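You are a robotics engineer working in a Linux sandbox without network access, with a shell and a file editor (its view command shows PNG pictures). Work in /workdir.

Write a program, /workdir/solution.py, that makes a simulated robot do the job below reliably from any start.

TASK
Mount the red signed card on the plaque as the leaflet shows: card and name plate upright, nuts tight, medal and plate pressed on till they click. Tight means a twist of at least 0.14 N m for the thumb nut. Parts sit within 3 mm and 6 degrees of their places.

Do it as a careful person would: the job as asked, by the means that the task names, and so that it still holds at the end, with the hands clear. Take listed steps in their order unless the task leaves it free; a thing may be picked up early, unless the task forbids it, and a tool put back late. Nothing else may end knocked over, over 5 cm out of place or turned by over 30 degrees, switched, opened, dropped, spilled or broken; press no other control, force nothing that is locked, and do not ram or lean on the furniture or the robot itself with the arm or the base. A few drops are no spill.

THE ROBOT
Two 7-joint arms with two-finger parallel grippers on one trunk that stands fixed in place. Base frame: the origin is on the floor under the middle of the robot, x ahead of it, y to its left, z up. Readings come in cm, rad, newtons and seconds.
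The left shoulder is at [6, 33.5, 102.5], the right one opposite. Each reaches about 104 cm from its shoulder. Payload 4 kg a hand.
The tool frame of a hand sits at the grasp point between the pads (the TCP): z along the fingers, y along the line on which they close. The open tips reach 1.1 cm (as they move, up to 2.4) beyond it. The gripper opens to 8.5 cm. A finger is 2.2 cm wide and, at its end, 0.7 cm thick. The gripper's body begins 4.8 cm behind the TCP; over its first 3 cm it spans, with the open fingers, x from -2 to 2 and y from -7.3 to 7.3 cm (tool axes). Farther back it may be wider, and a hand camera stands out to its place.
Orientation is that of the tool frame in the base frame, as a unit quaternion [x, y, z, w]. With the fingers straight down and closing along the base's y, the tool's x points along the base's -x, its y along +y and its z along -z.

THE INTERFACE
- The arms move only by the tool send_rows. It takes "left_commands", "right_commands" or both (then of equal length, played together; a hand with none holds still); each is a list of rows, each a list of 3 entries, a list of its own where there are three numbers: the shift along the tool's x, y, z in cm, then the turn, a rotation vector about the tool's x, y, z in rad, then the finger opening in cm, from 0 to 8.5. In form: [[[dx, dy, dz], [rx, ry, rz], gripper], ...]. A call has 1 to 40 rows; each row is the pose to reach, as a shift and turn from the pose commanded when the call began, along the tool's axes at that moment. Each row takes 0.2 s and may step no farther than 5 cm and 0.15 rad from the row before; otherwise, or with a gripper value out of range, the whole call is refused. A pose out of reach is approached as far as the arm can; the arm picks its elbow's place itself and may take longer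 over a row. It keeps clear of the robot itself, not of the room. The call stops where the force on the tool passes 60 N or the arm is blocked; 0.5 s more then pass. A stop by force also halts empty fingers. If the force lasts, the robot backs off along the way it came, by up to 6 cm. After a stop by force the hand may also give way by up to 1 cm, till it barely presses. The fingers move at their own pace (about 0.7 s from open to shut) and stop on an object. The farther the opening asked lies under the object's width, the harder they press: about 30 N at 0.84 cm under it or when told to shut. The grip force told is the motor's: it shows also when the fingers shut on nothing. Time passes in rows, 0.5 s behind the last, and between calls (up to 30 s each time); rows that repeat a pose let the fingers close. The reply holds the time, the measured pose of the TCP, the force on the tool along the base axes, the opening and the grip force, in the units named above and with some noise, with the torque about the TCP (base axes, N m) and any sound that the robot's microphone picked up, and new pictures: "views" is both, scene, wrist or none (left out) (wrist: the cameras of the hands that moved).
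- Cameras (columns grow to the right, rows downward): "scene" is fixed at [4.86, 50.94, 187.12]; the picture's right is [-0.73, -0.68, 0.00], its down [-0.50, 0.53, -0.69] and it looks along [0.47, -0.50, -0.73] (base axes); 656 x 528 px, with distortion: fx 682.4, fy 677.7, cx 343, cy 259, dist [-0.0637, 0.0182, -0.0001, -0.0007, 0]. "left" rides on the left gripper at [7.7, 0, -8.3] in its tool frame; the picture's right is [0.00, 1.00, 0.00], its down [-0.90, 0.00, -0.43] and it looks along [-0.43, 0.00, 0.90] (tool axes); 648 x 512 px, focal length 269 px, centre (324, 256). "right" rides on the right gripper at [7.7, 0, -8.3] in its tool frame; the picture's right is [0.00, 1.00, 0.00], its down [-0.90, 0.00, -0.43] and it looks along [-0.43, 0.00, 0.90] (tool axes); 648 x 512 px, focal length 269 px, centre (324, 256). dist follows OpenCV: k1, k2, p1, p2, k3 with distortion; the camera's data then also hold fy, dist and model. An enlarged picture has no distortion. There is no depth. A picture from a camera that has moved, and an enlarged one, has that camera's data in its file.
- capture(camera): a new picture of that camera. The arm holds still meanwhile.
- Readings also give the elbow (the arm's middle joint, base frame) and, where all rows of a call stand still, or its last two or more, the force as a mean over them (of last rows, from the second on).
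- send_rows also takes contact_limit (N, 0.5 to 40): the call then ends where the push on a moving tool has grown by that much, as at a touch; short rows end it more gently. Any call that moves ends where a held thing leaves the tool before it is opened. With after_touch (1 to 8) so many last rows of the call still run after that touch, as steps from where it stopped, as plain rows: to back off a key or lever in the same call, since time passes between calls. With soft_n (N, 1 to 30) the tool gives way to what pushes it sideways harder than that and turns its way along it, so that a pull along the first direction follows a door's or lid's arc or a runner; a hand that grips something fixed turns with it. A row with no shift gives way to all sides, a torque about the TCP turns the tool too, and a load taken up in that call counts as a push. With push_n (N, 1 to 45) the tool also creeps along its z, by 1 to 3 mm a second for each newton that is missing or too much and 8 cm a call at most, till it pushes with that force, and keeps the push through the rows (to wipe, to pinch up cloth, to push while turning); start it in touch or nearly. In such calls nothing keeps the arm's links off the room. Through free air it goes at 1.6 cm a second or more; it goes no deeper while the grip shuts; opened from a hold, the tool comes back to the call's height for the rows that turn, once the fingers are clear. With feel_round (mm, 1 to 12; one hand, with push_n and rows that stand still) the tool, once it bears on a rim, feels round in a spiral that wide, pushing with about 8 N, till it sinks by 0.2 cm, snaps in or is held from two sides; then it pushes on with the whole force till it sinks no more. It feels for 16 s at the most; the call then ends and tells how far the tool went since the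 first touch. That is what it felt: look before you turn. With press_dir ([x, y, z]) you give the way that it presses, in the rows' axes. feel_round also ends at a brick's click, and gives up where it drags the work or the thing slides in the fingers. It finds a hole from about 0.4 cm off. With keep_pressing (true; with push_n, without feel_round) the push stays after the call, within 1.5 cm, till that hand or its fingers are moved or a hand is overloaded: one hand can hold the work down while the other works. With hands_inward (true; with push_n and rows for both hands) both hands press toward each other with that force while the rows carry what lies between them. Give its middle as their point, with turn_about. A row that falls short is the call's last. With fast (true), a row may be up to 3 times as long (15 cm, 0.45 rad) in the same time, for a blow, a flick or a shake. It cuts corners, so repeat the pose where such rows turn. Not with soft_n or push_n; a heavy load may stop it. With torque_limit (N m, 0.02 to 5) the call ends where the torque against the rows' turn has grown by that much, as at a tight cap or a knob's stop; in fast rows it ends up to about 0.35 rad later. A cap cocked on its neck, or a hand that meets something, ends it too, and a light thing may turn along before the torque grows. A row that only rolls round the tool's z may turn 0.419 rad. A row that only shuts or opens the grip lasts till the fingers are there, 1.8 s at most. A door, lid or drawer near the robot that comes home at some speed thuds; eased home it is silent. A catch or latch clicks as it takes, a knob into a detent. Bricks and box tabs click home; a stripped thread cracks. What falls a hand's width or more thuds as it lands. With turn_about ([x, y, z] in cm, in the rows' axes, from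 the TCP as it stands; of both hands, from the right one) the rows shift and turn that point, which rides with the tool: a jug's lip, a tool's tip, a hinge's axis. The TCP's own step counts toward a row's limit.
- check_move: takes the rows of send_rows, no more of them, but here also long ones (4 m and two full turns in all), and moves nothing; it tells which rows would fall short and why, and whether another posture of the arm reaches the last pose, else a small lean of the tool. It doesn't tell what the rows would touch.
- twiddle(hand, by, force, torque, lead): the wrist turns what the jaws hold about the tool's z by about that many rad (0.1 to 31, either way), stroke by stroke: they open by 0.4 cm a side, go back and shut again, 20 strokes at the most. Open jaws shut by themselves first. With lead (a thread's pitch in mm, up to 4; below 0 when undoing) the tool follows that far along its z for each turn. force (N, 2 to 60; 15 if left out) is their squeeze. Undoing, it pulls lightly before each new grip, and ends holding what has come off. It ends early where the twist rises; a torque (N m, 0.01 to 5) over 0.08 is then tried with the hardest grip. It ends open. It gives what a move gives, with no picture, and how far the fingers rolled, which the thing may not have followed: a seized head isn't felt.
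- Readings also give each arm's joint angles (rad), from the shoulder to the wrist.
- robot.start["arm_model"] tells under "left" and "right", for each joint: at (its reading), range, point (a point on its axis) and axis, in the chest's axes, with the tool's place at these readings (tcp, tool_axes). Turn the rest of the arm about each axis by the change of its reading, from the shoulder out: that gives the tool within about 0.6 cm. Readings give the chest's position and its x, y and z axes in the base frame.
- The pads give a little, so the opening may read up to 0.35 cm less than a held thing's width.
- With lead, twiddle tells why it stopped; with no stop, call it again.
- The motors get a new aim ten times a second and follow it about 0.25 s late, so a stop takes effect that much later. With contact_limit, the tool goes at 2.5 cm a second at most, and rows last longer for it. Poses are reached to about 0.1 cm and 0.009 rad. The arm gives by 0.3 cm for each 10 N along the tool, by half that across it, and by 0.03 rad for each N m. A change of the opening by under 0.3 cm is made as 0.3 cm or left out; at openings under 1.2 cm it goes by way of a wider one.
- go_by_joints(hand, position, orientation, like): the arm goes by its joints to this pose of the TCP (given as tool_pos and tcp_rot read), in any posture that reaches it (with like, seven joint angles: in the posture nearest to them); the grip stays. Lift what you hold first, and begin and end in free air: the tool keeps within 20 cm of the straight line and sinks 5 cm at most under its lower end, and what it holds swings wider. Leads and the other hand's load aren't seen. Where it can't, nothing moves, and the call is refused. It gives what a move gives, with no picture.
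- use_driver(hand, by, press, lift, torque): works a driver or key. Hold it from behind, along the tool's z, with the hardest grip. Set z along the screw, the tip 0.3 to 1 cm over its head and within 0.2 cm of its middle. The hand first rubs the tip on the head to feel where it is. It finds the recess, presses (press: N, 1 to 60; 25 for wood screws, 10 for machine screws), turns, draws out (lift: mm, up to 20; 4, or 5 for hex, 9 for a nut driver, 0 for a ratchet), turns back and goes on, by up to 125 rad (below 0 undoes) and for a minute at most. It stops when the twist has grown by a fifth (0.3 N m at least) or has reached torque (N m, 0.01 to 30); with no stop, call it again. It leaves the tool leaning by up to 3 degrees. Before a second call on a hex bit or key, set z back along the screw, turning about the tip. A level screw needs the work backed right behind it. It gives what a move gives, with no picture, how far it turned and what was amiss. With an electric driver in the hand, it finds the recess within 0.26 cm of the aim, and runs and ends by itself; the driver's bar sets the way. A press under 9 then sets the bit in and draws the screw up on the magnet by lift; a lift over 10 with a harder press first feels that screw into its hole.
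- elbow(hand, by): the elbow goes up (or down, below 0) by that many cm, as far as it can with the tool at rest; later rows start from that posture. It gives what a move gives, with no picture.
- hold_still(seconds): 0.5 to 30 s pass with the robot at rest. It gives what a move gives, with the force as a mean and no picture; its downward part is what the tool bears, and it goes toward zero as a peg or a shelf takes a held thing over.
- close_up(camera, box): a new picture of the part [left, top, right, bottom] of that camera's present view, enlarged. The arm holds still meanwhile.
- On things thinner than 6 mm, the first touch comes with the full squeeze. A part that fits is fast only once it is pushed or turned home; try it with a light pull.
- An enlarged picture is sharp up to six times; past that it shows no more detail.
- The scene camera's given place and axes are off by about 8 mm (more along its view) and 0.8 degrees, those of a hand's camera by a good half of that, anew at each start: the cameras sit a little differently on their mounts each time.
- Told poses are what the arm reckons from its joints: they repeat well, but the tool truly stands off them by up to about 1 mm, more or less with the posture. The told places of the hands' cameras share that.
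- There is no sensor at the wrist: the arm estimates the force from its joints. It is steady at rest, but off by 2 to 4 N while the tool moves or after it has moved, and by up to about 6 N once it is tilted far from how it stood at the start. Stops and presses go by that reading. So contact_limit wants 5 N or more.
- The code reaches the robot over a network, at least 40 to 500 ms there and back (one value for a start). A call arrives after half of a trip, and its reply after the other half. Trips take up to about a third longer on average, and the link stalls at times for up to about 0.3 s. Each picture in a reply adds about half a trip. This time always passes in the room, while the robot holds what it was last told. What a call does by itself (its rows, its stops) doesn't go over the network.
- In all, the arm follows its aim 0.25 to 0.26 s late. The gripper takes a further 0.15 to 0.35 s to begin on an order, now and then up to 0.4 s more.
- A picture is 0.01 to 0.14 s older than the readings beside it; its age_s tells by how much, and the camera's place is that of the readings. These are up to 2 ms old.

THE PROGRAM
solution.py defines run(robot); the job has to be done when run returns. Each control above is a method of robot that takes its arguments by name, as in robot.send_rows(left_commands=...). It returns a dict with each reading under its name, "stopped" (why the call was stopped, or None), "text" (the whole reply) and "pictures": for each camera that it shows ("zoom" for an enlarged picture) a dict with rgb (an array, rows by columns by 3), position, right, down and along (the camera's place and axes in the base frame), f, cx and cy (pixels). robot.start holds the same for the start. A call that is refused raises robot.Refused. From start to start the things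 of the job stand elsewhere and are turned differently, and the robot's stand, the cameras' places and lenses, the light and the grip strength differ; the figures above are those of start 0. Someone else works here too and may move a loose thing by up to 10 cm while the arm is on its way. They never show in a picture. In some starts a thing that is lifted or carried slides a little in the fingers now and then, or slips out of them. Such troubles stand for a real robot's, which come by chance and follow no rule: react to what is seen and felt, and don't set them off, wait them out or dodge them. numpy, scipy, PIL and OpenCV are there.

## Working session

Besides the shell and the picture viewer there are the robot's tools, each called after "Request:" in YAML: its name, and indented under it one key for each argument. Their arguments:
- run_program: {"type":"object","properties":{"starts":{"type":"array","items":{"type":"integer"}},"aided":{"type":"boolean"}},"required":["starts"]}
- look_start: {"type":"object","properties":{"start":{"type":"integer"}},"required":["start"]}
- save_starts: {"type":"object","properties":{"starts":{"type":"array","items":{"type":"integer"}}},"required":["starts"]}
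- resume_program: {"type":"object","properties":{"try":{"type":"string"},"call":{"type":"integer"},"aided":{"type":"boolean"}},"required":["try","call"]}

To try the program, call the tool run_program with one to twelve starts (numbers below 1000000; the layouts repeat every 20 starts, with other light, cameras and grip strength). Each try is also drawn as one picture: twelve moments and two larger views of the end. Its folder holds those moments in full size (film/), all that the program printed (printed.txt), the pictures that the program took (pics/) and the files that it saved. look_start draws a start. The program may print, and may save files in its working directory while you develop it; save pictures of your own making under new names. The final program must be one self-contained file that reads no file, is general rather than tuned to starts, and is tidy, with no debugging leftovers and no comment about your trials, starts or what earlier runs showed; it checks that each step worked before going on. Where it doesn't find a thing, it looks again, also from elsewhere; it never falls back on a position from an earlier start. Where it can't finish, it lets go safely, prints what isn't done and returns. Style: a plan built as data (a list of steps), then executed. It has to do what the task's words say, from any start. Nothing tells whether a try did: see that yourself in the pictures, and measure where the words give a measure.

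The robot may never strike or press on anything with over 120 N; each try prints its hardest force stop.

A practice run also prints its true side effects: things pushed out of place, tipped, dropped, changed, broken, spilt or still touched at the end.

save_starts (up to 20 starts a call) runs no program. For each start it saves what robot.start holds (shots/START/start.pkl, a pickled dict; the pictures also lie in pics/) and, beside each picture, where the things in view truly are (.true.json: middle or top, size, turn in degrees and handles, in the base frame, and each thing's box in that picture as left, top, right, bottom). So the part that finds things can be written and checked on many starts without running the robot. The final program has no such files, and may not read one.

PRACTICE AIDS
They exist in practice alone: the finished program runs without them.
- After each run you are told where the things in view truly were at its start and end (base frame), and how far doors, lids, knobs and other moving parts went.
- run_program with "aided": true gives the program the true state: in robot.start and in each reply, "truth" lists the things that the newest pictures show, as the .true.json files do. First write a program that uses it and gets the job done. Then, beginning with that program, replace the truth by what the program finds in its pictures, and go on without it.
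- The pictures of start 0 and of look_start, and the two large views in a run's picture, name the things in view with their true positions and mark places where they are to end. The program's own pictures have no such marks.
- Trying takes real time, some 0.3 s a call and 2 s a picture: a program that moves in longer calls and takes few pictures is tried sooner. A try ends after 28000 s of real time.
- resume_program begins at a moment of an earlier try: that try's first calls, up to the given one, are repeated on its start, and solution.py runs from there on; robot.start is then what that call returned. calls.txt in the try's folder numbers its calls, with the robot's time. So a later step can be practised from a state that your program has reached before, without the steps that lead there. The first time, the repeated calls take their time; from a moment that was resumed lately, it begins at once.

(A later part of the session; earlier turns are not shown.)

```bash
cd /workdir && ls -la . src dev tmp data | head -120 && cat build.py && cat src/10_base.py src/20_arm.py
```

```text
.:
total 136
drwxr-xr-x 11 agent agent  4096 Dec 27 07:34 .
drwxr-xr-x 22 root  root   4096 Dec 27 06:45 ..
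drwxr-xr-x  2 agent agent  4096 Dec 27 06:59 __pycache__
-rwxr-xr-x  1 agent agent   369 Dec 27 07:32 build.py
-rw-r--r--  1 agent agent 40802 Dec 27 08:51 core.py
drwxr-xr-x  2 agent agent  4096 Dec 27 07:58 data
drwxr-xr-x  2 agent agent  4096 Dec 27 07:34 dev
-rw-r--r--  1 agent agent  1875 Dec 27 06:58 lib0.py
drwxr-xr-x  2 agent agent  4096 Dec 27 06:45 pics
drwxr-xr-x 26 agent agent  4096 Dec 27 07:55 runs
drwxr-xr-x 22 agent agent  4096 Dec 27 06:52 shots
-rw-r--r--  1 agent agent 40802 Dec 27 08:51 solution.py
drwxr-xr-x  2 agent agent  4096 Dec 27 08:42 src
drwxr-xr-x  3 agent agent  4096 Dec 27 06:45 start0
drwxr-xr-x  3 agent agent  4096 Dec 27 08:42 tmp

data:
total 608452
drwxr-xr-x  2 agent agent     4096 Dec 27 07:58 .
drwxr-xr-x 11 agent agent     4096 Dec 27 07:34 ..
-rw-r--r--  1 agent agent 41933502 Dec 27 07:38 c22.pkl
-rw-r--r--  1 agent agent 41932003 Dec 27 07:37 c23.pkl
-rw-r--r--  1 agent agent 41927441 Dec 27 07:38 c30.pkl
-rw-r--r--  1 agent agent 41935126 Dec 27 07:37 c37.pkl
-rw-r--r--  1 agent agent 37937955 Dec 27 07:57 d40.pkl
-rw-r--r--  1 agent agent 37940466 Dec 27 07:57 d41.pkl
-rw-r--r--  1 agent agent 37938760 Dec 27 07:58 d42.pkl
-rw-r--r--  1 agent agent 37938895 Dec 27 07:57 d43.pkl
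-rw-r--r--  1 agent agent 37940559 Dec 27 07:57 d44.pkl
-rw-r--r--  1 agent agent 37940060 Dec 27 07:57 d45.pkl
-rw-r--r--  1 agent agent 37938841 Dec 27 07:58 d46.pkl
-rw-r--r--  1 agent agent 37939164 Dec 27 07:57 d47.pkl
-rw-r--r--  1 agent agent 37940459 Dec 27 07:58 d48.pkl
-rw-r--r--  1 agent agent 37938848 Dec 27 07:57 d49.pkl
-rw-r--r--  1 agent agent 37938357 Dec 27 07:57 d50.pkl
-rw-r--r--  1 agent agent 37938622 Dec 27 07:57 d51.pkl

dev:
total 12
drwxr-xr-x  2 agent agent 4096 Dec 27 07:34 .
drwxr-xr-x 11 agent agent 4096 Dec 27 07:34 ..
-rw-r--r--  1 agent agent 3728 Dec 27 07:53 collect.py

src:
total 64
drwxr-xr-x  2 agent agent  4096 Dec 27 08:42 .
drwxr-xr-x 11 agent agent  4096 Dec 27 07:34 ..
-rw-r--r--  1 agent agent  2450 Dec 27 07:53 10_base.py
-rw-r--r--  1 agent agent 12368 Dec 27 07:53 20_arm.py
-rw-r--r--  1 agent agent  6618 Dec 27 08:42 30_shapes.py
-rw-r--r--  1 agent agent  3257 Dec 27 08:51 35_kinds.py
-rw-r--r--  1 agent agent  4143 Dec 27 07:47 40_fit.py
-rw-r--r--  1 agent agent  8294 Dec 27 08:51 50_find.py
-rw-r--r--  1 agent agent  3674 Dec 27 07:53 60_bench.py

tmp:
total 331908
drwxr-xr-x  3 agent agent      4096 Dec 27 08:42 .
drwxr-xr-x 11 agent agent      4096 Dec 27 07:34 ..
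drwxr-xr-x  2 agent agent      4096 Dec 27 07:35 __pycache__
-rw-r--r--  1 agent agent   2078897 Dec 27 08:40 a.png
-rw-r--r--  1 agent agent      2808 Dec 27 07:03 ba.py
-rw-r--r--  1 agent agent      1667 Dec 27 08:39 c1.py
-rw-r--r--  1 agent agent       839 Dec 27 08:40 c2.py
-rw-r--r--  1 agent agent      1106 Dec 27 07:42 cal.py
-rw-r--r--  1 agent agent      3705 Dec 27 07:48 dims.py
-rw-r--r--  1 agent agent 318550105 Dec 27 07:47 f1.pkl
-rw-r--r--  1 agent agent      1673 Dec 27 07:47 f1.py
-rw-r--r--  1 agent agent      1009 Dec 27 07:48 f2.py
-rw-r--r--  1 agent agent      1160 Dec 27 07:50 f3.py
-rw-r--r--  1 agent agent      1651 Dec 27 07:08 g1.py
-rw-r--r--  1 agent agent      1513 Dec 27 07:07 geo.py
-rw-r--r--  1 agent agent      1297 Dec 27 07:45 handm.py
-rw-r--r--  1 agent agent   3803748 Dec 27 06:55 leaf.png
-rw-r--r--  1 agent agent      3471 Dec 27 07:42 lk_calib.py
-rw-r--r--  1 agent agent    696661 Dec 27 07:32 m1.png
-rw-r--r--  1 agent agent   1467764 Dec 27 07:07 m2.png
-rw-r--r--  1 agent agent       602 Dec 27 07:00 mont.py
-rw-r--r--  1 agent agent    542479 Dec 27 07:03 o.png
-rw-r--r--  1 agent agent   1762635 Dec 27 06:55 parts.png
-rw-r--r--  1 agent agent      2066 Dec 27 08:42 s1.py
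-rw-r--r--  1 agent agent   3177851 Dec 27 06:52 sc0.png
-rw-r--r--  1 agent agent   3327500 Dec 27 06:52 sc12.png
-rw-r--r--  1 agent agent   1164185 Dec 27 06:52 sc18.png
-rw-r--r--  1 agent agent   3193676 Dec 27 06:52 sc6.png
-rw-r--r--  1 agent agent       366 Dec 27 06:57 truth.py
-rw-r--r--  1 agent agent      1948 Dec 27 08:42 viz.py
#!/usr/bin/env python3
"""build.py [dev/driver.py] : concatenates src/*.py (and a dev driver) into solution.py; always writes core.py"""
import sys,glob
s=''.join(open(f).read() for f in sorted(glob.glob('/workdir/src/*.py'))).rstrip()+'\n'
open('/workdir/core.py','w').write(s)
for d in sys.argv[1:]: s+='\n\n'+open(d).read()
open('/workdir/solution.py','w').write(s)
"""Mount the red signed card on the walnut plaque, in the order of the leaflet.

Lengths are in cm, angles in rad, forces in N. Poses are 4x4 matrices in the base frame. A part's
own frame has its origin in the middle of its top face, x along its reading direction and z out of
that face.
"""
from dataclasses import dataclass, field
from functools import lru_cache
from itertools import product

import cv2
import numpy as np
from scipy.ndimage import gaussian_filter1d
from scipy.optimize import least_squares
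from scipy.spatial.transform import Rotation

UP = np.array([0.0, 0.0, 1.0])


class Setback(Exception):
    """An attempt went wrong in a way that looking and trying again may mend."""


# ---------------------------------------------------------------------------------------------
# Poses
# ---------------------------------------------------------------------------------------------

def shift(x=0.0, y=0.0, z=0.0):
    pose = np.eye(4)
    pose[:3, 3] = x, y, z
    return pose


def turn(x=0.0, y=0.0, z=0.0):
    pose = np.eye(4)
    pose[:3, :3] = cv2.Rodrigues(np.array([x, y, z], float))[0]
    return pose


def inverse(pose):
    return np.linalg.inv(pose)


def apply(pose, points):
    return np.asarray(points, float) @ pose[:3, :3].T + pose[:3, 3]


def placed(pose, position):
    """The pose with its orientation kept and another position."""
    moved = pose.copy()
    moved[:3, 3] = position
    return moved


def rotvec(pose):
    return Rotation.from_matrix(pose[:3, :3]).as_rotvec()


def heading(pose):
    return np.arctan2(pose[1, 0], pose[0, 0])


def tilt(pose):
    """Angle between the pose's z axis and the vertical, either way up."""
    return np.arccos(min(1.0, abs(pose[2, 2])))


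def unit(vectors):
    vectors = np.asarray(vectors, float)
    return vectors / np.maximum(np.linalg.norm(vectors, axis=-1, keepdims=True), 1e-9)


def wrap(angle):
    return (angle + np.pi) % (2 * np.pi) - np.pi


def swing(source, target):
    """The shortest turn that takes one direction to another."""
    axis = np.cross(source, target)
    return turn(*unit(axis) * np.arctan2(np.linalg.norm(axis), np.dot(source, target)))


def pointing_down(position, camera_side):
    """Tool pose with the fingers straight down and the camera towards the given heading."""
    return shift(*position) @ turn(z=camera_side) @ turn(x=np.pi)


def corners(xs, ys, zs):
    return np.array(list(product(xs, ys, zs)), float)


# ---------------------------------------------------------------------------------------------
# The hand's shape, its camera and the arm
# ---------------------------------------------------------------------------------------------

MAX_OPENING = 8.5
WRIST_ROLL_LIMIT = 2.85


def tip_reach(opening):
    """How far the fingertips stand beyond the TCP; they swing on a parallel linkage."""
    return np.sqrt(5.715 ** 2 - (opening / 2 - 0.58) ** 2) - 3.28


def hand_blocks(opening):
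    """Fingers, links, palm, body and camera: each block by two rectangles (xs, ys, z), tool frame."""
    gap, tip = opening / 2, tip_reach(opening)
    finger = [(((-1.1, 1.1), (gap, gap + 0.75), tip), ((-1.1, 1.1), (gap, gap + 1.35), tip - 1.6)),
              (((-1.1, 1.1), (gap, gap + 1.35), tip - 1.6), ((-1.1, 1.1), (gap, gap + 1.35), tip - 3.9)),
              (((-1.9, 1.9), (gap + 0.1, gap + 3.3), tip - 3.9), ((-2, 2), (gap + 0.1, gap + 3.3), tip - 5.4)),
              (((-2, 2), (gap + 0.1, gap + 3.3), tip - 5.4), ((-2, 2), (0.7, 7.3), -7.8))]
    mirrored = [[(xs, (-ys[0], -ys[1]), z) for xs, ys, z in block] for block in finger]
    boxes = [((-3.6, 3.6), (-3.6, 3.6), -6.3, -7.8), ((-4, 4), (-4, 4), -7.8, -28),
             ((6, 10.2), (-1.6, 1.6), -8.2, -12.5), ((0, 8.3), (-4.7, 4.7), -13.5, -17.5),
             ((-6, 0), (-2, 2), -8.5, -13.5)]
    return finger + mirrored + [((xs, ys, front), (xs, ys, back)) for xs, ys, front, back in boxes]


@lru_cache(maxsize=64)
def hand_points(opening):
    """Points all over the hand, and the room each should keep: more the farther from the tips."""
    points = []
    for block in hand_blocks(opening):
        grids = [corners(np.linspace(*xs, 4), np.linspace(*ys, 3), (z,)) for xs, ys, z in block]
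        points += [*np.linspace(*grids, 4)]
    points = np.vstack(points)
    return points, 0.06 + 0.06 * (tip_reach(opening) - points[:, 2])


class View:
    """One picture of a hand's camera, with the pose of the tool when it was taken."""

    def __init__(self, picture, tool, mount, opening):
        self.rgb = np.ascontiguousarray(picture["rgb"])
        self.smooth = cv2.GaussianBlur(self.rgb.astype(np.float32), (0, 0), 0.7)
        self.focal = picture["f"]
        self.middle = np.array([picture["cx"], picture["cy"]])
        self.size = np.array(self.rgb.shape[1::-1])
        self.tool, self.camera = tool, tool @ mount
        self.eye = self.camera[:3, 3]
        self.open_to_view = np.ones(self.rgb.shape[:2], np.uint8)
        for block in hand_blocks(opening)[:9]:
            hull = np.vstack([corners(xs, ys, (z,)) for xs, ys, z in block])
            outline = np.clip(self.project(apply(tool, hull)), -2e4, 2e4).astype(np.int32)
            cv2.fillConvexPoly(self.open_to_view, cv2.convexHull(outline), 0)

    def project(self, points):
        local = (np.asarray(points, float) - self.eye) @ self.camera[:3, :3]
        return self.focal * local[..., :2] / np.maximum(local[..., 2:], 0.1) + self.middle

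    def rays(self, pixels):
        flat = (np.asarray(pixels, float) - self.middle) / self.focal
        local = np.concatenate([flat, np.ones(flat.shape[:-1] + (1,))], -1)
        return unit(local @ self.camera[:3, :3].T)

    def shows(self, pixels):
        """Which pixels lie in the picture and are not covered by the hand."""
        inside = np.all((pixels >= 1) & (pixels < self.size - 2), -1)
        index = np.clip(pixels, 0, self.size - 1).astype(int)
        return inside & (self.open_to_view[index[..., 1], index[..., 0]] > 0)

    def flatten(self, plane, shape, scale):
        """The picture as laid on a plane, and where it is valid.

        Columns run along the plane's x and rows along its y, `scale` pixels to the cm; the
        plane's origin is in the middle.
        """
        steps = plane[:3, :2] / scale
        origin = plane[:3, 3] - steps @ (np.array(shape) - 1) / 2 - self.eye
        lens = np.array([[self.focal, 0, self.middle[0]], [0, self.focal, self.middle[1]], [0, 0, 1]])
        warp = lens @ self.camera[:3, :3].T @ np.c_[steps, origin]
        shrink = self.focal / np.linalg.norm(plane[:3, 3] - self.eye) / scale
        source = cv2.GaussianBlur(self.rgb, (0, 0), 0.4 * shrink) if shrink > 1.5 else self.rgb
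        flags = cv2.WARP_INVERSE_MAP | cv2.INTER_LINEAR
        image = cv2.warpPerspective(source, warp, shape, flags=flags, borderMode=cv2.BORDER_REPLICATE)
        valid = cv2.warpPerspective(self.open_to_view, warp, shape, flags=cv2.WARP_INVERSE_MAP)
        columns, rows = np.meshgrid(np.arange(shape[0]), np.arange(shape[1]))
        ahead = warp[2, 0] * columns + warp[2, 1] * rows + warp[2, 2] > 0
        return image, (valid > 0) & ahead


def on_plane(plane, shape, scale, pixels):
    """Base-frame points of pixels in a picture made by View.flatten."""
    flat = (np.asarray(pixels, float) - (np.array(shape) - 1) / 2) / scale
    return plane[:3, 3] + flat @ plane[:3, :2].T


class Arm:
    """One arm: its readings, its reach, its moves and its camera."""

    def __init__(self, robot, name):
        self.robot, self.name = robot, name
        self.read(robot.start)
        self.grip = MAX_OPENING
        model = robot.start["arm_model"][name]
        chest = np.eye(4)
        chest[:3, :3] = np.transpose(robot.start["chest axes"])
        chest[:3, 3] = robot.start["chest position"]
        self.shoulder, elbow, wrist, tcp = apply(chest, [*model["point"][1:6:2], model["tcp"]])
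        self.upper, self.fore, self.hand = np.linalg.norm(
            np.diff([self.shoulder, elbow, wrist, tcp], axis=0), axis=1)
        self.side = np.sign(self.shoulder[1])
        self.lens = robot.start["pictures"][name]
        camera = placed(np.eye(4), self.lens["position"])
        camera[:3, :3] = Rotation.from_matrix(
            np.c_[self.lens["right"], self.lens["down"], self.lens["along"]]).as_matrix()
        self.mount = inverse(self.pose) @ camera

    def read(self, reply):
        self.reply = reply
        self.pose = placed(np.eye(4), reply[f"{self.name}_tool_pos"])
        self.pose[:3, :3] = Rotation.from_quat(reply[f"{self.name}_tcp_rot"]).as_matrix()
        self.joints = np.array(reply[f"{self.name}_joint angles"])
        self.opening = reply[f"{self.name}_opening"]
        self.squeeze = reply[f"{self.name}_grasp_force"]
        self.force = np.array(reply[f"{self.name}_wrist_force"])
        self.torque = np.array(reply[f"{self.name}_wrist_torque"])
        return reply

    @property
    def position(self):
        return self.pose[:3, 3]

    @property
    def roll(self):
        """Clockwise turn of the wrist from the middle of its range."""
        return self.side * self.joints[6]

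    def links(self, pose):
        """With the elbow up: the vectors from the shoulder to the elbow and to the wrist."""
        span = pose[:3, 3] - self.hand * pose[:3, 2] - self.shoulder
        length = np.linalg.norm(span)
        along = span / length
        run = min(self.upper, (length ** 2 + self.upper ** 2 - self.fore ** 2) / (2 * length))
        return along * run + unit(UP - along * along[2]) * np.sqrt(self.upper ** 2 - run ** 2), span

    def posture(self, pose):
        """With the elbow up: reach to spare (cm), the wrist's bend and the wrist's roll."""
        elbow, span = self.links(pose)
        length = np.linalg.norm(span)
        spare = min(self.upper + self.fore - length, length - 26.0)
        forearm = pose[:3, :3].T @ unit(span - elbow)
        return spare, np.arccos(np.clip(forearm[2], -1, 1)), -np.arctan2(forearm[1], forearm[0])

    def reaches(self, pose, margin=1.2):
        spare, bend, roll = self.posture(pose)
        return spare > margin and 0.35 < bend < 1.95 and abs(roll) < WRIST_ROLL_LIMIT

    def within_reach(self, pose, margin=3.5):
        """The pose drawn towards the shoulder as far as the arm's length demands."""
        inward = unit((self.shoulder - pose[:3, 3]) * [1, 1, 0])
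        for _ in range(80):
            if np.linalg.norm(self.links(pose)[1]) < self.upper + self.fore - margin:
                break
            pose = shift(*0.5 * inward) @ pose
        return pose

    def rolled_to(self, pose, roll):
        """The pose turned about its own z so that the wrist has the given roll."""
        return pose @ turn(z=roll - self.posture(pose)[2])

    def line(self, start, goal, step=4.5):
        """Poses along a straight line, turning the way round that the wrist's range allows."""
        first, last = self.posture(start)[2], self.posture(goal)[2]
        if np.allclose(start, self.pose):
            first = self.roll + wrap(first - self.roll)
        lean = rotvec(swing(start[:3, 2], goal[:3, 2]))
        span = goal[:3, 3] - start[:3, 3]

        def at(share):
            pose = placed(turn(*lean * share) @ start, start[:3, 3] + span * share)
            return self.rolled_to(pose, first + (last - first) * share)

        probes = [at(share) for share in np.linspace(0, 1, 7)]
        steepest = max(np.linalg.norm(rotvec(inverse(a) @ b)) for a, b in zip(probes, probes[1:]))
        count = int(np.ceil(max(np.linalg.norm(span) / step, 6 * steepest / 0.135, 1)))
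        return [at(index / count) for index in range(1, count + 1)]

    def rows(self, steps, **options):
        """Send poses given in the tool's present frame, each with its finger opening."""
        rows = [[pose[:3, 3].tolist(), rotvec(pose).tolist(), float(opening)] for pose, opening in steps]
        self.grip = rows[-1][2]
        return self.read(self.robot.send_rows(**{f"{self.name}_commands": rows}, **options))

    def follow(self, path, opening=None, **options):
        """Go through base-frame poses; tell whether the last one was reached without a stop."""
        opening = self.grip if opening is None else opening
        origin = self.pose
        for index in range(0, len(path), 20):
            part = path[index:index + 20]
            reply = self.rows([(inverse(origin) @ pose, opening) for pose in part], **options)
            if reply["stopped"]:
                return False
            origin = part[-1]
        return True

    def move(self, goal, opening=None, step=4.5, **options):
        return self.follow(self.line(self.pose, goal, step), opening, **options)

    def unwind(self, goal):
        """Go to an upright pose in free air by the joints, ending with the elbow up."""
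        elbow, span = self.links(goal)
        _, bend, roll = self.posture(goal)
        like = [-self.side * np.arctan2(span[1], span[0]),
                np.arctan2(elbow @ unit(span * [1, 1, 0]), elbow[2]), 0.0,
                np.arccos(unit(elbow) @ unit(span - elbow)), 0.0, bend, self.side * roll]
        try:
            self.read(self.robot.go_by_joints(
                hand=self.name, position=goal[:3, 3].tolist(), like=[float(angle) for angle in like],
                orientation=Rotation.from_matrix(goal[:3, :3]).as_quat().tolist()))
        except self.robot.Refused:
            return False
        return True

    def settle(self, goal, tolerance=0.025):
        """Correct what is left between the measured pose and the goal."""
        for _ in range(5):
            error = inverse(self.pose) @ goal
            if np.linalg.norm(error[:3, 3]) < tolerance and np.linalg.norm(rotvec(error)) < 0.005:
                return
            self.move(goal)

    def fingers(self, opening):
        return self.rows([(np.eye(4), opening)])

    def rest(self, seconds=0.5):
        return self.read(self.robot.hold_still(seconds=seconds))

    def look(self, points=None):
        """A picture of the whole view, or an enlarged one that just holds the given points."""
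        if points is None:
            picture = self.robot.capture(camera=self.name)["pictures"][self.name]
        else:
            whole = View(self.lens, self.pose, self.mount, self.opening)
            pixels = np.clip(whole.project(points), 0, whole.size)
            low, high = pixels.min(0), pixels.max(0)
            size = whole.size * np.clip(((high - low) / whole.size).max(), 1 / 6, 1)
            low = np.clip((low + high - size) / 2, 0, whole.size - size)
            box = [int(value) for value in (*low, *(low + size))]
            picture = self.robot.close_up(camera=self.name, box=box)["pictures"]["zoom"]
        return View(picture, self.pose, self.mount, self.opening)
```

```bash
cd /workdir && cat src/30_shapes.py src/35_kinds.py src/40_fit.py
```

```text
# ---------------------------------------------------------------------------------------------
# The shapes of the things on the table
# ---------------------------------------------------------------------------------------------

LIGHT, DARK, ANY = 1, -1, 0


def oblong(width, height, x=0.0, y=0.0):
    return np.array([[-1, -1], [1, -1], [1, 1], [-1, 1]]) * [width / 2, height / 2] + [x, y]


def disc(radius, x=0.0, y=0.0, sides=24):
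    """A regular polygon whose flats stand at the given radius."""
    angles = (np.arange(sides) + 0.5) * 2 * np.pi / sides
    return np.c_[np.cos(angles), np.sin(angles)] * radius / np.cos(np.pi / sides) + [x, y]


def at_height(outline, height):
    return np.c_[outline, np.full(len(outline), height)]


class Shape:
    """A thing made of upright convex prisms, with marks drawn on its faces.

    solids: (outline, bottom, top, tone against the background or None if its edges do not show)
    marks: (outline, height, tone of the inside against the outside)
    """

    def __init__(self, solids, marks=(), spacing=0.2):
        self.solids, self.marks, self.spacing = solids, marks, spacing
        self.faces, self.opaque, lines = [], [], []
        for outline, bottom, top, tone in solids:
            low, high = at_height(outline, bottom), at_height(outline, top)
            normals = np.vstack([unit(np.cross(np.roll(low, -1, 0) - low, UP)), UP, -UP])
            self.faces.append((normals, np.sum(normals * np.vstack([low, high[0], low[0]]), 1)))
            if tone is not None:
                self.opaque.append(self.faces[-1])
                ends = np.vstack([np.roll(low, -1, 0), np.roll(high, -1, 0), high])
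                lines += [(start, end, tone, False) for start, end in zip(np.vstack([low, high, low]), ends)]
        for outline, height, tone in marks:
            ring = at_height(outline, height)
            lines += [(start, end, tone, True) for start, end in zip(ring, np.roll(ring, -1, 0))]
        samples = []
        for start, end, tone, drawn in lines:
            count = max(1, round(np.linalg.norm(end - start) / spacing))
            samples += [(start + (end - start) * (index + 0.5) / count, unit(end - start), tone, drawn)
                        for index in range(count)]
        self.points, self.tangents, self.tones, self.drawn = map(np.array, zip(*samples))
        self.hull = np.vstack([at_height(outline, z) for outline, *heights, _ in solids for z in heights])
        self.radius = np.linalg.norm(self.hull[:, :2], axis=1).max()

    def depth(self, eye, points):
        """How far behind each point the sight line through it first meets the shape."""
        rays = unit(points - eye)
        first = np.full(len(points), np.inf)
        for normals, offsets in self.opaque or self.faces:
            slopes = rays @ normals.T
            crossings = (offsets - points @ normals.T) / np.where(abs(slopes) < 1e-9, 1e-9, slopes)
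            enter = np.where(slopes <= -1e-9, crossings, -np.inf).max(1)
            leave = np.where(slopes > -1e-9, crossings, np.inf).min(1)
            first = np.where(enter < leave, np.minimum(first, enter), first)
        return first

    def distance(self, points):
        """About how far each point lies outside the shape."""
        return np.min([(points @ normals.T - offsets).max(1) for normals, offsets in self.faces], 0)

    def edges(self, eye):
        """Contours and marks seen from the eye: indices, directions across them, tone on that side."""
        across = unit(np.cross(self.tangents, self.points - eye))
        one, other = (self.depth(eye, self.points + side * across) for side in (0.002, -0.002))
        seen = abs(np.minimum(one, other)) < 0.12
        contour = np.maximum(one, other) > 0.3
        tones = self.tones * np.where(self.drawn | (one < other), 1, -1)
        chosen = np.flatnonzero(seen & np.where(self.drawn, eye[2] > self.points[:, 2], contour))
        return chosen, across[chosen], tones[chosen]


HOLES = [(x, y) for x in (-2.3, 2.3) for y in (-5.7, 5.7)]
FRAME_X, STUD_HEIGHT = -4.0, 2.5
STUDS = [(FRAME_X + x, y) for x, y in HOLES]
MEDAL_HOLE, PLATE_SLOT = (5.0, 3.6), (5.0, -3.6)
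HALF_BALL = np.array([(-1.005 * u, 0.58 * (1 - u ** 2)) for u in np.linspace(-1, 1, 13)[:-1]])
FOOTBALL = np.vstack([HALF_BALL, -HALF_BALL])

PLAQUE = Shape([(oblong(18, 16), -2.2, 0, DARK)]
               + [(disc(0.3, *stud, sides=16), 0, STUD_HEIGHT - 0.06, ANY) for stud in STUDS],
               [(oblong(1.1, 1.1, *MEDAL_HOLE), 0, DARK), (oblong(3.3, 0.9, *PLATE_SLOT), 0, DARK)], 0.25)
BED = Shape([(oblong(7, 13.2), -1.2, -0.4, DARK)]
            + [(oblong(7, 2.08, 0, y), -0.5, 0, DARK) for y in (-5.56, 5.56)]
            + [(oblong(0.25, 1.7, x, y), -0.5, 0, DARK) for x in (-3.375, 3.375) for y in (-3.75, 3.75)],
            [(disc(0.35, *hole, sides=16), 0, ANY) for hole in HOLES])
CARD = Shape([(oblong(6.35, 8.89), -0.3, 0, None)],
             [(oblong(6.35, 8.89), 0, LIGHT), (oblong(5.84, 5.58, 0, 1.395), 0, DARK)])
COVER = Shape([(oblong(0.16, 13.04, x), -0.52, -0.08, LIGHT) for x in (-3.37, 3.37)]
              + [(oblong(6.9, 0.16, 0, y), -0.52, -0.08, LIGHT) for y in (-6.44, 6.44)]
              + [(disc(0.51, *hole, sides=16), -0.52, -0.08, LIGHT) for hole in HOLES]
              + [(oblong(7, 13.2), -0.6, 0, None)],
              [(disc(0.35, *hole, sides=16), -0.08, DARK) for hole in HOLES])
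NUT = Shape([(disc(1.02, sides=12), -1.0, 0, ANY), (disc(0.65), -1.4, -0.9, ANY)],
            [(disc(0.33), 0, DARK)], 0.1)
MEDAL = Shape([(disc(1.8, sides=36), -0.7, -0.15, ANY), (oblong(1.0, 1.0), -1.5, -0.6, ANY),
               (disc(1.68, sides=36), -0.2, 0, ANY)],
              [(disc(1.27, sides=64), 0, LIGHT), (disc(1.2, sides=64), 0, DARK), (FOOTBALL, 0, ANY)], 0.15)
PLATE = Shape([(oblong(5.39, 2.59), -0.7, 0, ANY), (oblong(3.2, 0.8), -1.5, -0.6, ANY)],
              [(oblong(4.3, 0.36, 0, 0.45), 0, DARK), (oblong(3.1, 0.36, 0, -0.5), 0, DARK)], 0.1)
FRAME_REST = Shape([(oblong(20, 19), -0.8, 0, ANY)]
                   + [(oblong(4.7, 7.1, x, 2.4), 0, 1.2, None) for x in (-5.2, 5.2)], spacing=0.4)
CARD_REST = Shape([(oblong(20, 19), -0.8, 0, ANY), (oblong(1.9, 1.9, -5.1, -5.6), 0, 1.1, None),
                   (oblong(4.0, 1.7, 4.8, -5.6), 0, 1.1, None)]
                  + [(oblong(4.7, 6.0, x, 4.0), 0, 1.2, None) for x in (-5.2, 5.2)], spacing=0.4)
LEAFLET = Shape([(oblong(42, 29.7, 0, 14.85), -17, 0, None)], [(oblong(42, 29.7, 0, 14.85), 0, LIGHT)], 0.5)
LEAFLET_FOOT = Shape([(oblong(42, 3, 0, 1.5), -0.1, 0, None)], [(oblong(42, 3, 0, 1.5), 0, LIGHT)], 0.5)
LEAFLET_SLOPE = 1.10


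@dataclass(frozen=True, eq=False)
class Kind:
    """What is known of a kind of thing before it is seen.

    paint: (colour, outline, hole in that outline or None, weight) for telling it from other things
    height: how far above the table its top face usually lies
    alike: in how many turns about its z it looks and fits the same
    lies: turns by which it may lie otherwise than face up
    grips: (angle of the closing line, width) for each way to take it
    waist: how far under the top face the pads hold it; bite: how far past that the tips may go
    """
    name: str
    shape: Shape
    paint: tuple = ()
    height: float = 0.0
    alike: int = 1
    lies: tuple = ()
    grips: tuple = ()
    waist: float = 0.0
    bite: float = 0.0


def tipped(angles, ways):
    return tuple(turn(angle * np.cos(way), angle * np.sin(way))
                 for angle in angles for way in np.arange(ways) * 2 * np.pi / ways)


def card_paint(colour):
    return (colour, oblong(5.8, 3.6, 0, 2.3), None, 1), ("white", oblong(6, 2.6, 0, -3), None, 1)


REST_PAINT = (("grey", oblong(19.5, 18.5), None, 1), ("grey", oblong(24, 23), oblong(21.5, 20.5), -1))

plaque = Kind("plaque", PLAQUE, (("walnut", oblong(18, 16), None, 1),
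                                 ("walnut", oblong(22, 20), oblong(20, 18), -0.5)), 2.2)
leaflet = Kind("leaflet", LEAFLET)
leaflet_foot = Kind("leaflet", LEAFLET_FOOT, (("white", oblong(42, 1.2, 0, 0.7), None, 1),
                                              ("white", oblong(47, 3.5), oblong(43, 3.5, 0, 1.3), -1)))
frame_rest = Kind("rest of bed and cover", FRAME_REST, REST_PAINT + (("black", oblong(6, 12, 5.2, 2.4), None, 1),), 0.8)
card_rest = Kind("rest of the cards", CARD_REST, REST_PAINT + (("white", oblong(16, 2.6, 0, 1), None, 1), ("blue", oblong(16, 4, 0, 6), None, 2)), 0.8)
other_card = Kind("blue card", CARD, card_paint("blue"), 2.3)
bed = Kind("card bed", BED, (("black", oblong(7, 13.2), None, 1), ("black", oblong(11, 17), oblong(9, 15), -0.8)),
           3.2, alike=2, lies=tipped([0.25], 4), grips=((0, 7.0),), waist=0.8, bite=0.3)
card = Kind("red card", CARD, card_paint("red"),
            2.3, lies=tipped([0.25], 4), grips=((0, 6.35),), waist=0.15, bite=0.2)
cover = Kind("cover", COVER, (("line", oblong(7.0, 13.2), oblong(6.4, 12.6), 1),),
             2.6, alike=2, lies=tipped([0.25], 4), grips=((0, 7.0),), waist=0.3, bite=0.25)
nut = Kind("thumb nut", NUT, (("yellow", disc(0.95), disc(0.35), 1), ("yellow", disc(2.3), disc(1.5), -1)),
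           1.6, alike=12, lies=tipped([0.8], 8) + tipped([np.pi / 2], 16) + (turn(x=np.pi),),
           grips=tuple((step * np.pi / 6, 2.06) for step in range(6)), waist=0.5, bite=0.5)
medal = Kind("medal", MEDAL, (("green", disc(1.5), disc(0.9), 1), ("red", FOOTBALL, None, 1),
                              ("green", disc(2.8), disc(2.1), -1)),
             1.9, alike=2, lies=tipped([0.4], 6),
             grips=tuple((step * np.pi / 12, 3.6) for step in range(12)), waist=0.4, bite=0.2)
plate = Kind("name plate", PLATE, (("yellow", oblong(5.2, 2.3), None, 1),
                                   ("yellow", oblong(8, 5.2), oblong(6.2, 3.4), -1)),
             1.9, lies=tipped([0.5], 2), grips=((0, 5.4), (np.pi / 2, 2.6)), waist=0.35, bite=0.25)


# ---------------------------------------------------------------------------------------------
# Fitting a shape to the edges in pictures
# ---------------------------------------------------------------------------------------------

def nudge(change):
    """Pose made of a shift (the first three numbers) and a turn (the last three)."""
    return shift(*change[:3]) @ turn(*change[3:6])


def find_edges(shape, pose, view, reach, hidden_by=()):
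    """Search across each visible edge of the shape, up to `reach` cm to either side.

    Gives the edge points (in the shape's frame), the directions searched, how far along them an
    edge was found, and how clear it is (0 to 1).
    """
    chosen, across, tones = shape.edges(apply(inverse(pose), view.eye))
    points = apply(pose, shape.points[chosen])
    across, along = across @ pose[:3, :3].T, shape.tangents[chosen] @ pose[:3, :3].T
    seen = view.shows(view.project(points + reach * across)) & view.shows(view.project(points - reach * across))
    for other, other_pose in hidden_by:
        local = inverse(other_pose)
        seen &= other.depth(apply(local, view.eye), apply(local, points)) > -0.1
    chosen, points, across, along, tones = (array[seen] for array in (chosen, points, across, along, tones))
    if not len(chosen):
        return np.zeros((0, 3)), np.zeros((0, 3)), np.zeros(0), np.zeros(0)

    pixel = np.linalg.norm(points - view.eye, axis=1).mean() / view.focal
    step = max(0.6 * pixel, reach / 24)
    offsets = np.arange(-int(reach / step) - 6, int(reach / step) + 7) * step
    profiles = 0
    for slide in (-0.3, 0.0, 0.3):
        spots = (points + slide * shape.spacing * along)[:, None] + offsets[:, None] * across[:, None]
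        profiles += cv2.remap(view.smooth, view.project(spots).astype(np.float32), None, cv2.INTER_LINEAR)
    slopes = gaussian_filter1d(profiles, 1.3, axis=1, order=1) / (profiles.mean((1, 2), keepdims=True) + 90)
    strength = np.linalg.norm(slopes, axis=2) * (slopes.sum(2) * tones[:, None] >= 0)
    before, here, after = strength[:, 3:-5], strength[:, 4:-4], strength[:, 5:-3]
    clarity = here / (here + 0.02) * (here >= before) * (here > after)
    best = np.arange(len(here)), np.argmax(clarity * np.exp(-0.4 * (offsets[4:-4] / reach) ** 2), axis=1)
    fraction = (after - before)[best] / np.maximum(2 * (2 * here - before - after)[best], 1e-9)
    return shape.points[chosen], across, offsets[4:-4][best[1]] + step * np.clip(fraction, -1, 1), clarity[best]


@dataclass
class Fit:
    """A fitted pose, and how well the pictures bear it out (0 to 1)."""
    pose: np.ndarray
    score: float


FREE = (1.0, 1.0, 1.0, 0.3, 0.3, 0.3)
LEVEL = (1.0, 1.0, 1.0, 0.0005, 0.0005, 0.3)
SLIDING = (1.0, 1.0, 0.002, 0.0005, 0.0005, 0.3)


def fit(shape, pose, views, reaches, play=FREE, axes=None, hidden_by=()):
    """Move the pose onto the edges in the views, searching less and less far.

    `play` tells how freely it may shift along and turn about the given axes (the base frame's).
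    """
    frame = placed(np.eye(4) if axes is None else axes, pose[:3, 3])
    held, change, score = inverse(frame) @ pose, np.zeros(6), 0.0
    stiffness = np.diag((0.05 / np.array(play)) ** 2)
    for reach in reaches:
        found = [find_edges(shape, pose, view, reach, hidden_by) for view in views]
        points, across, offsets, clarity = map(np.concatenate, zip(*found))
        if len(points) < 12:
            return Fit(pose, 0.0)
        across = across @ frame[:3, :3]
        levers = np.c_[across, np.cross(apply(pose, points) @ frame[:3, :3] - pose[:3, 3] @ frame[:3, :3], across)]
        step = np.zeros(6)
        for slack in (1.0, 0.6, 0.4, 0.3, 0.3):
            weights = clarity ** 2 / (1 + ((offsets - levers @ step) / (slack * reach)) ** 2) ** 2
            step = np.linalg.solve(levers.T * weights @ levers + stiffness,
                                   levers.T * weights @ offsets - stiffness @ change)
        change += step
        pose = frame @ nudge(change) @ held
        score = np.mean(clarity * np.exp(-((offsets - levers @ step) / (0.6 * reach)) ** 2))
    return Fit(pose, score)
```

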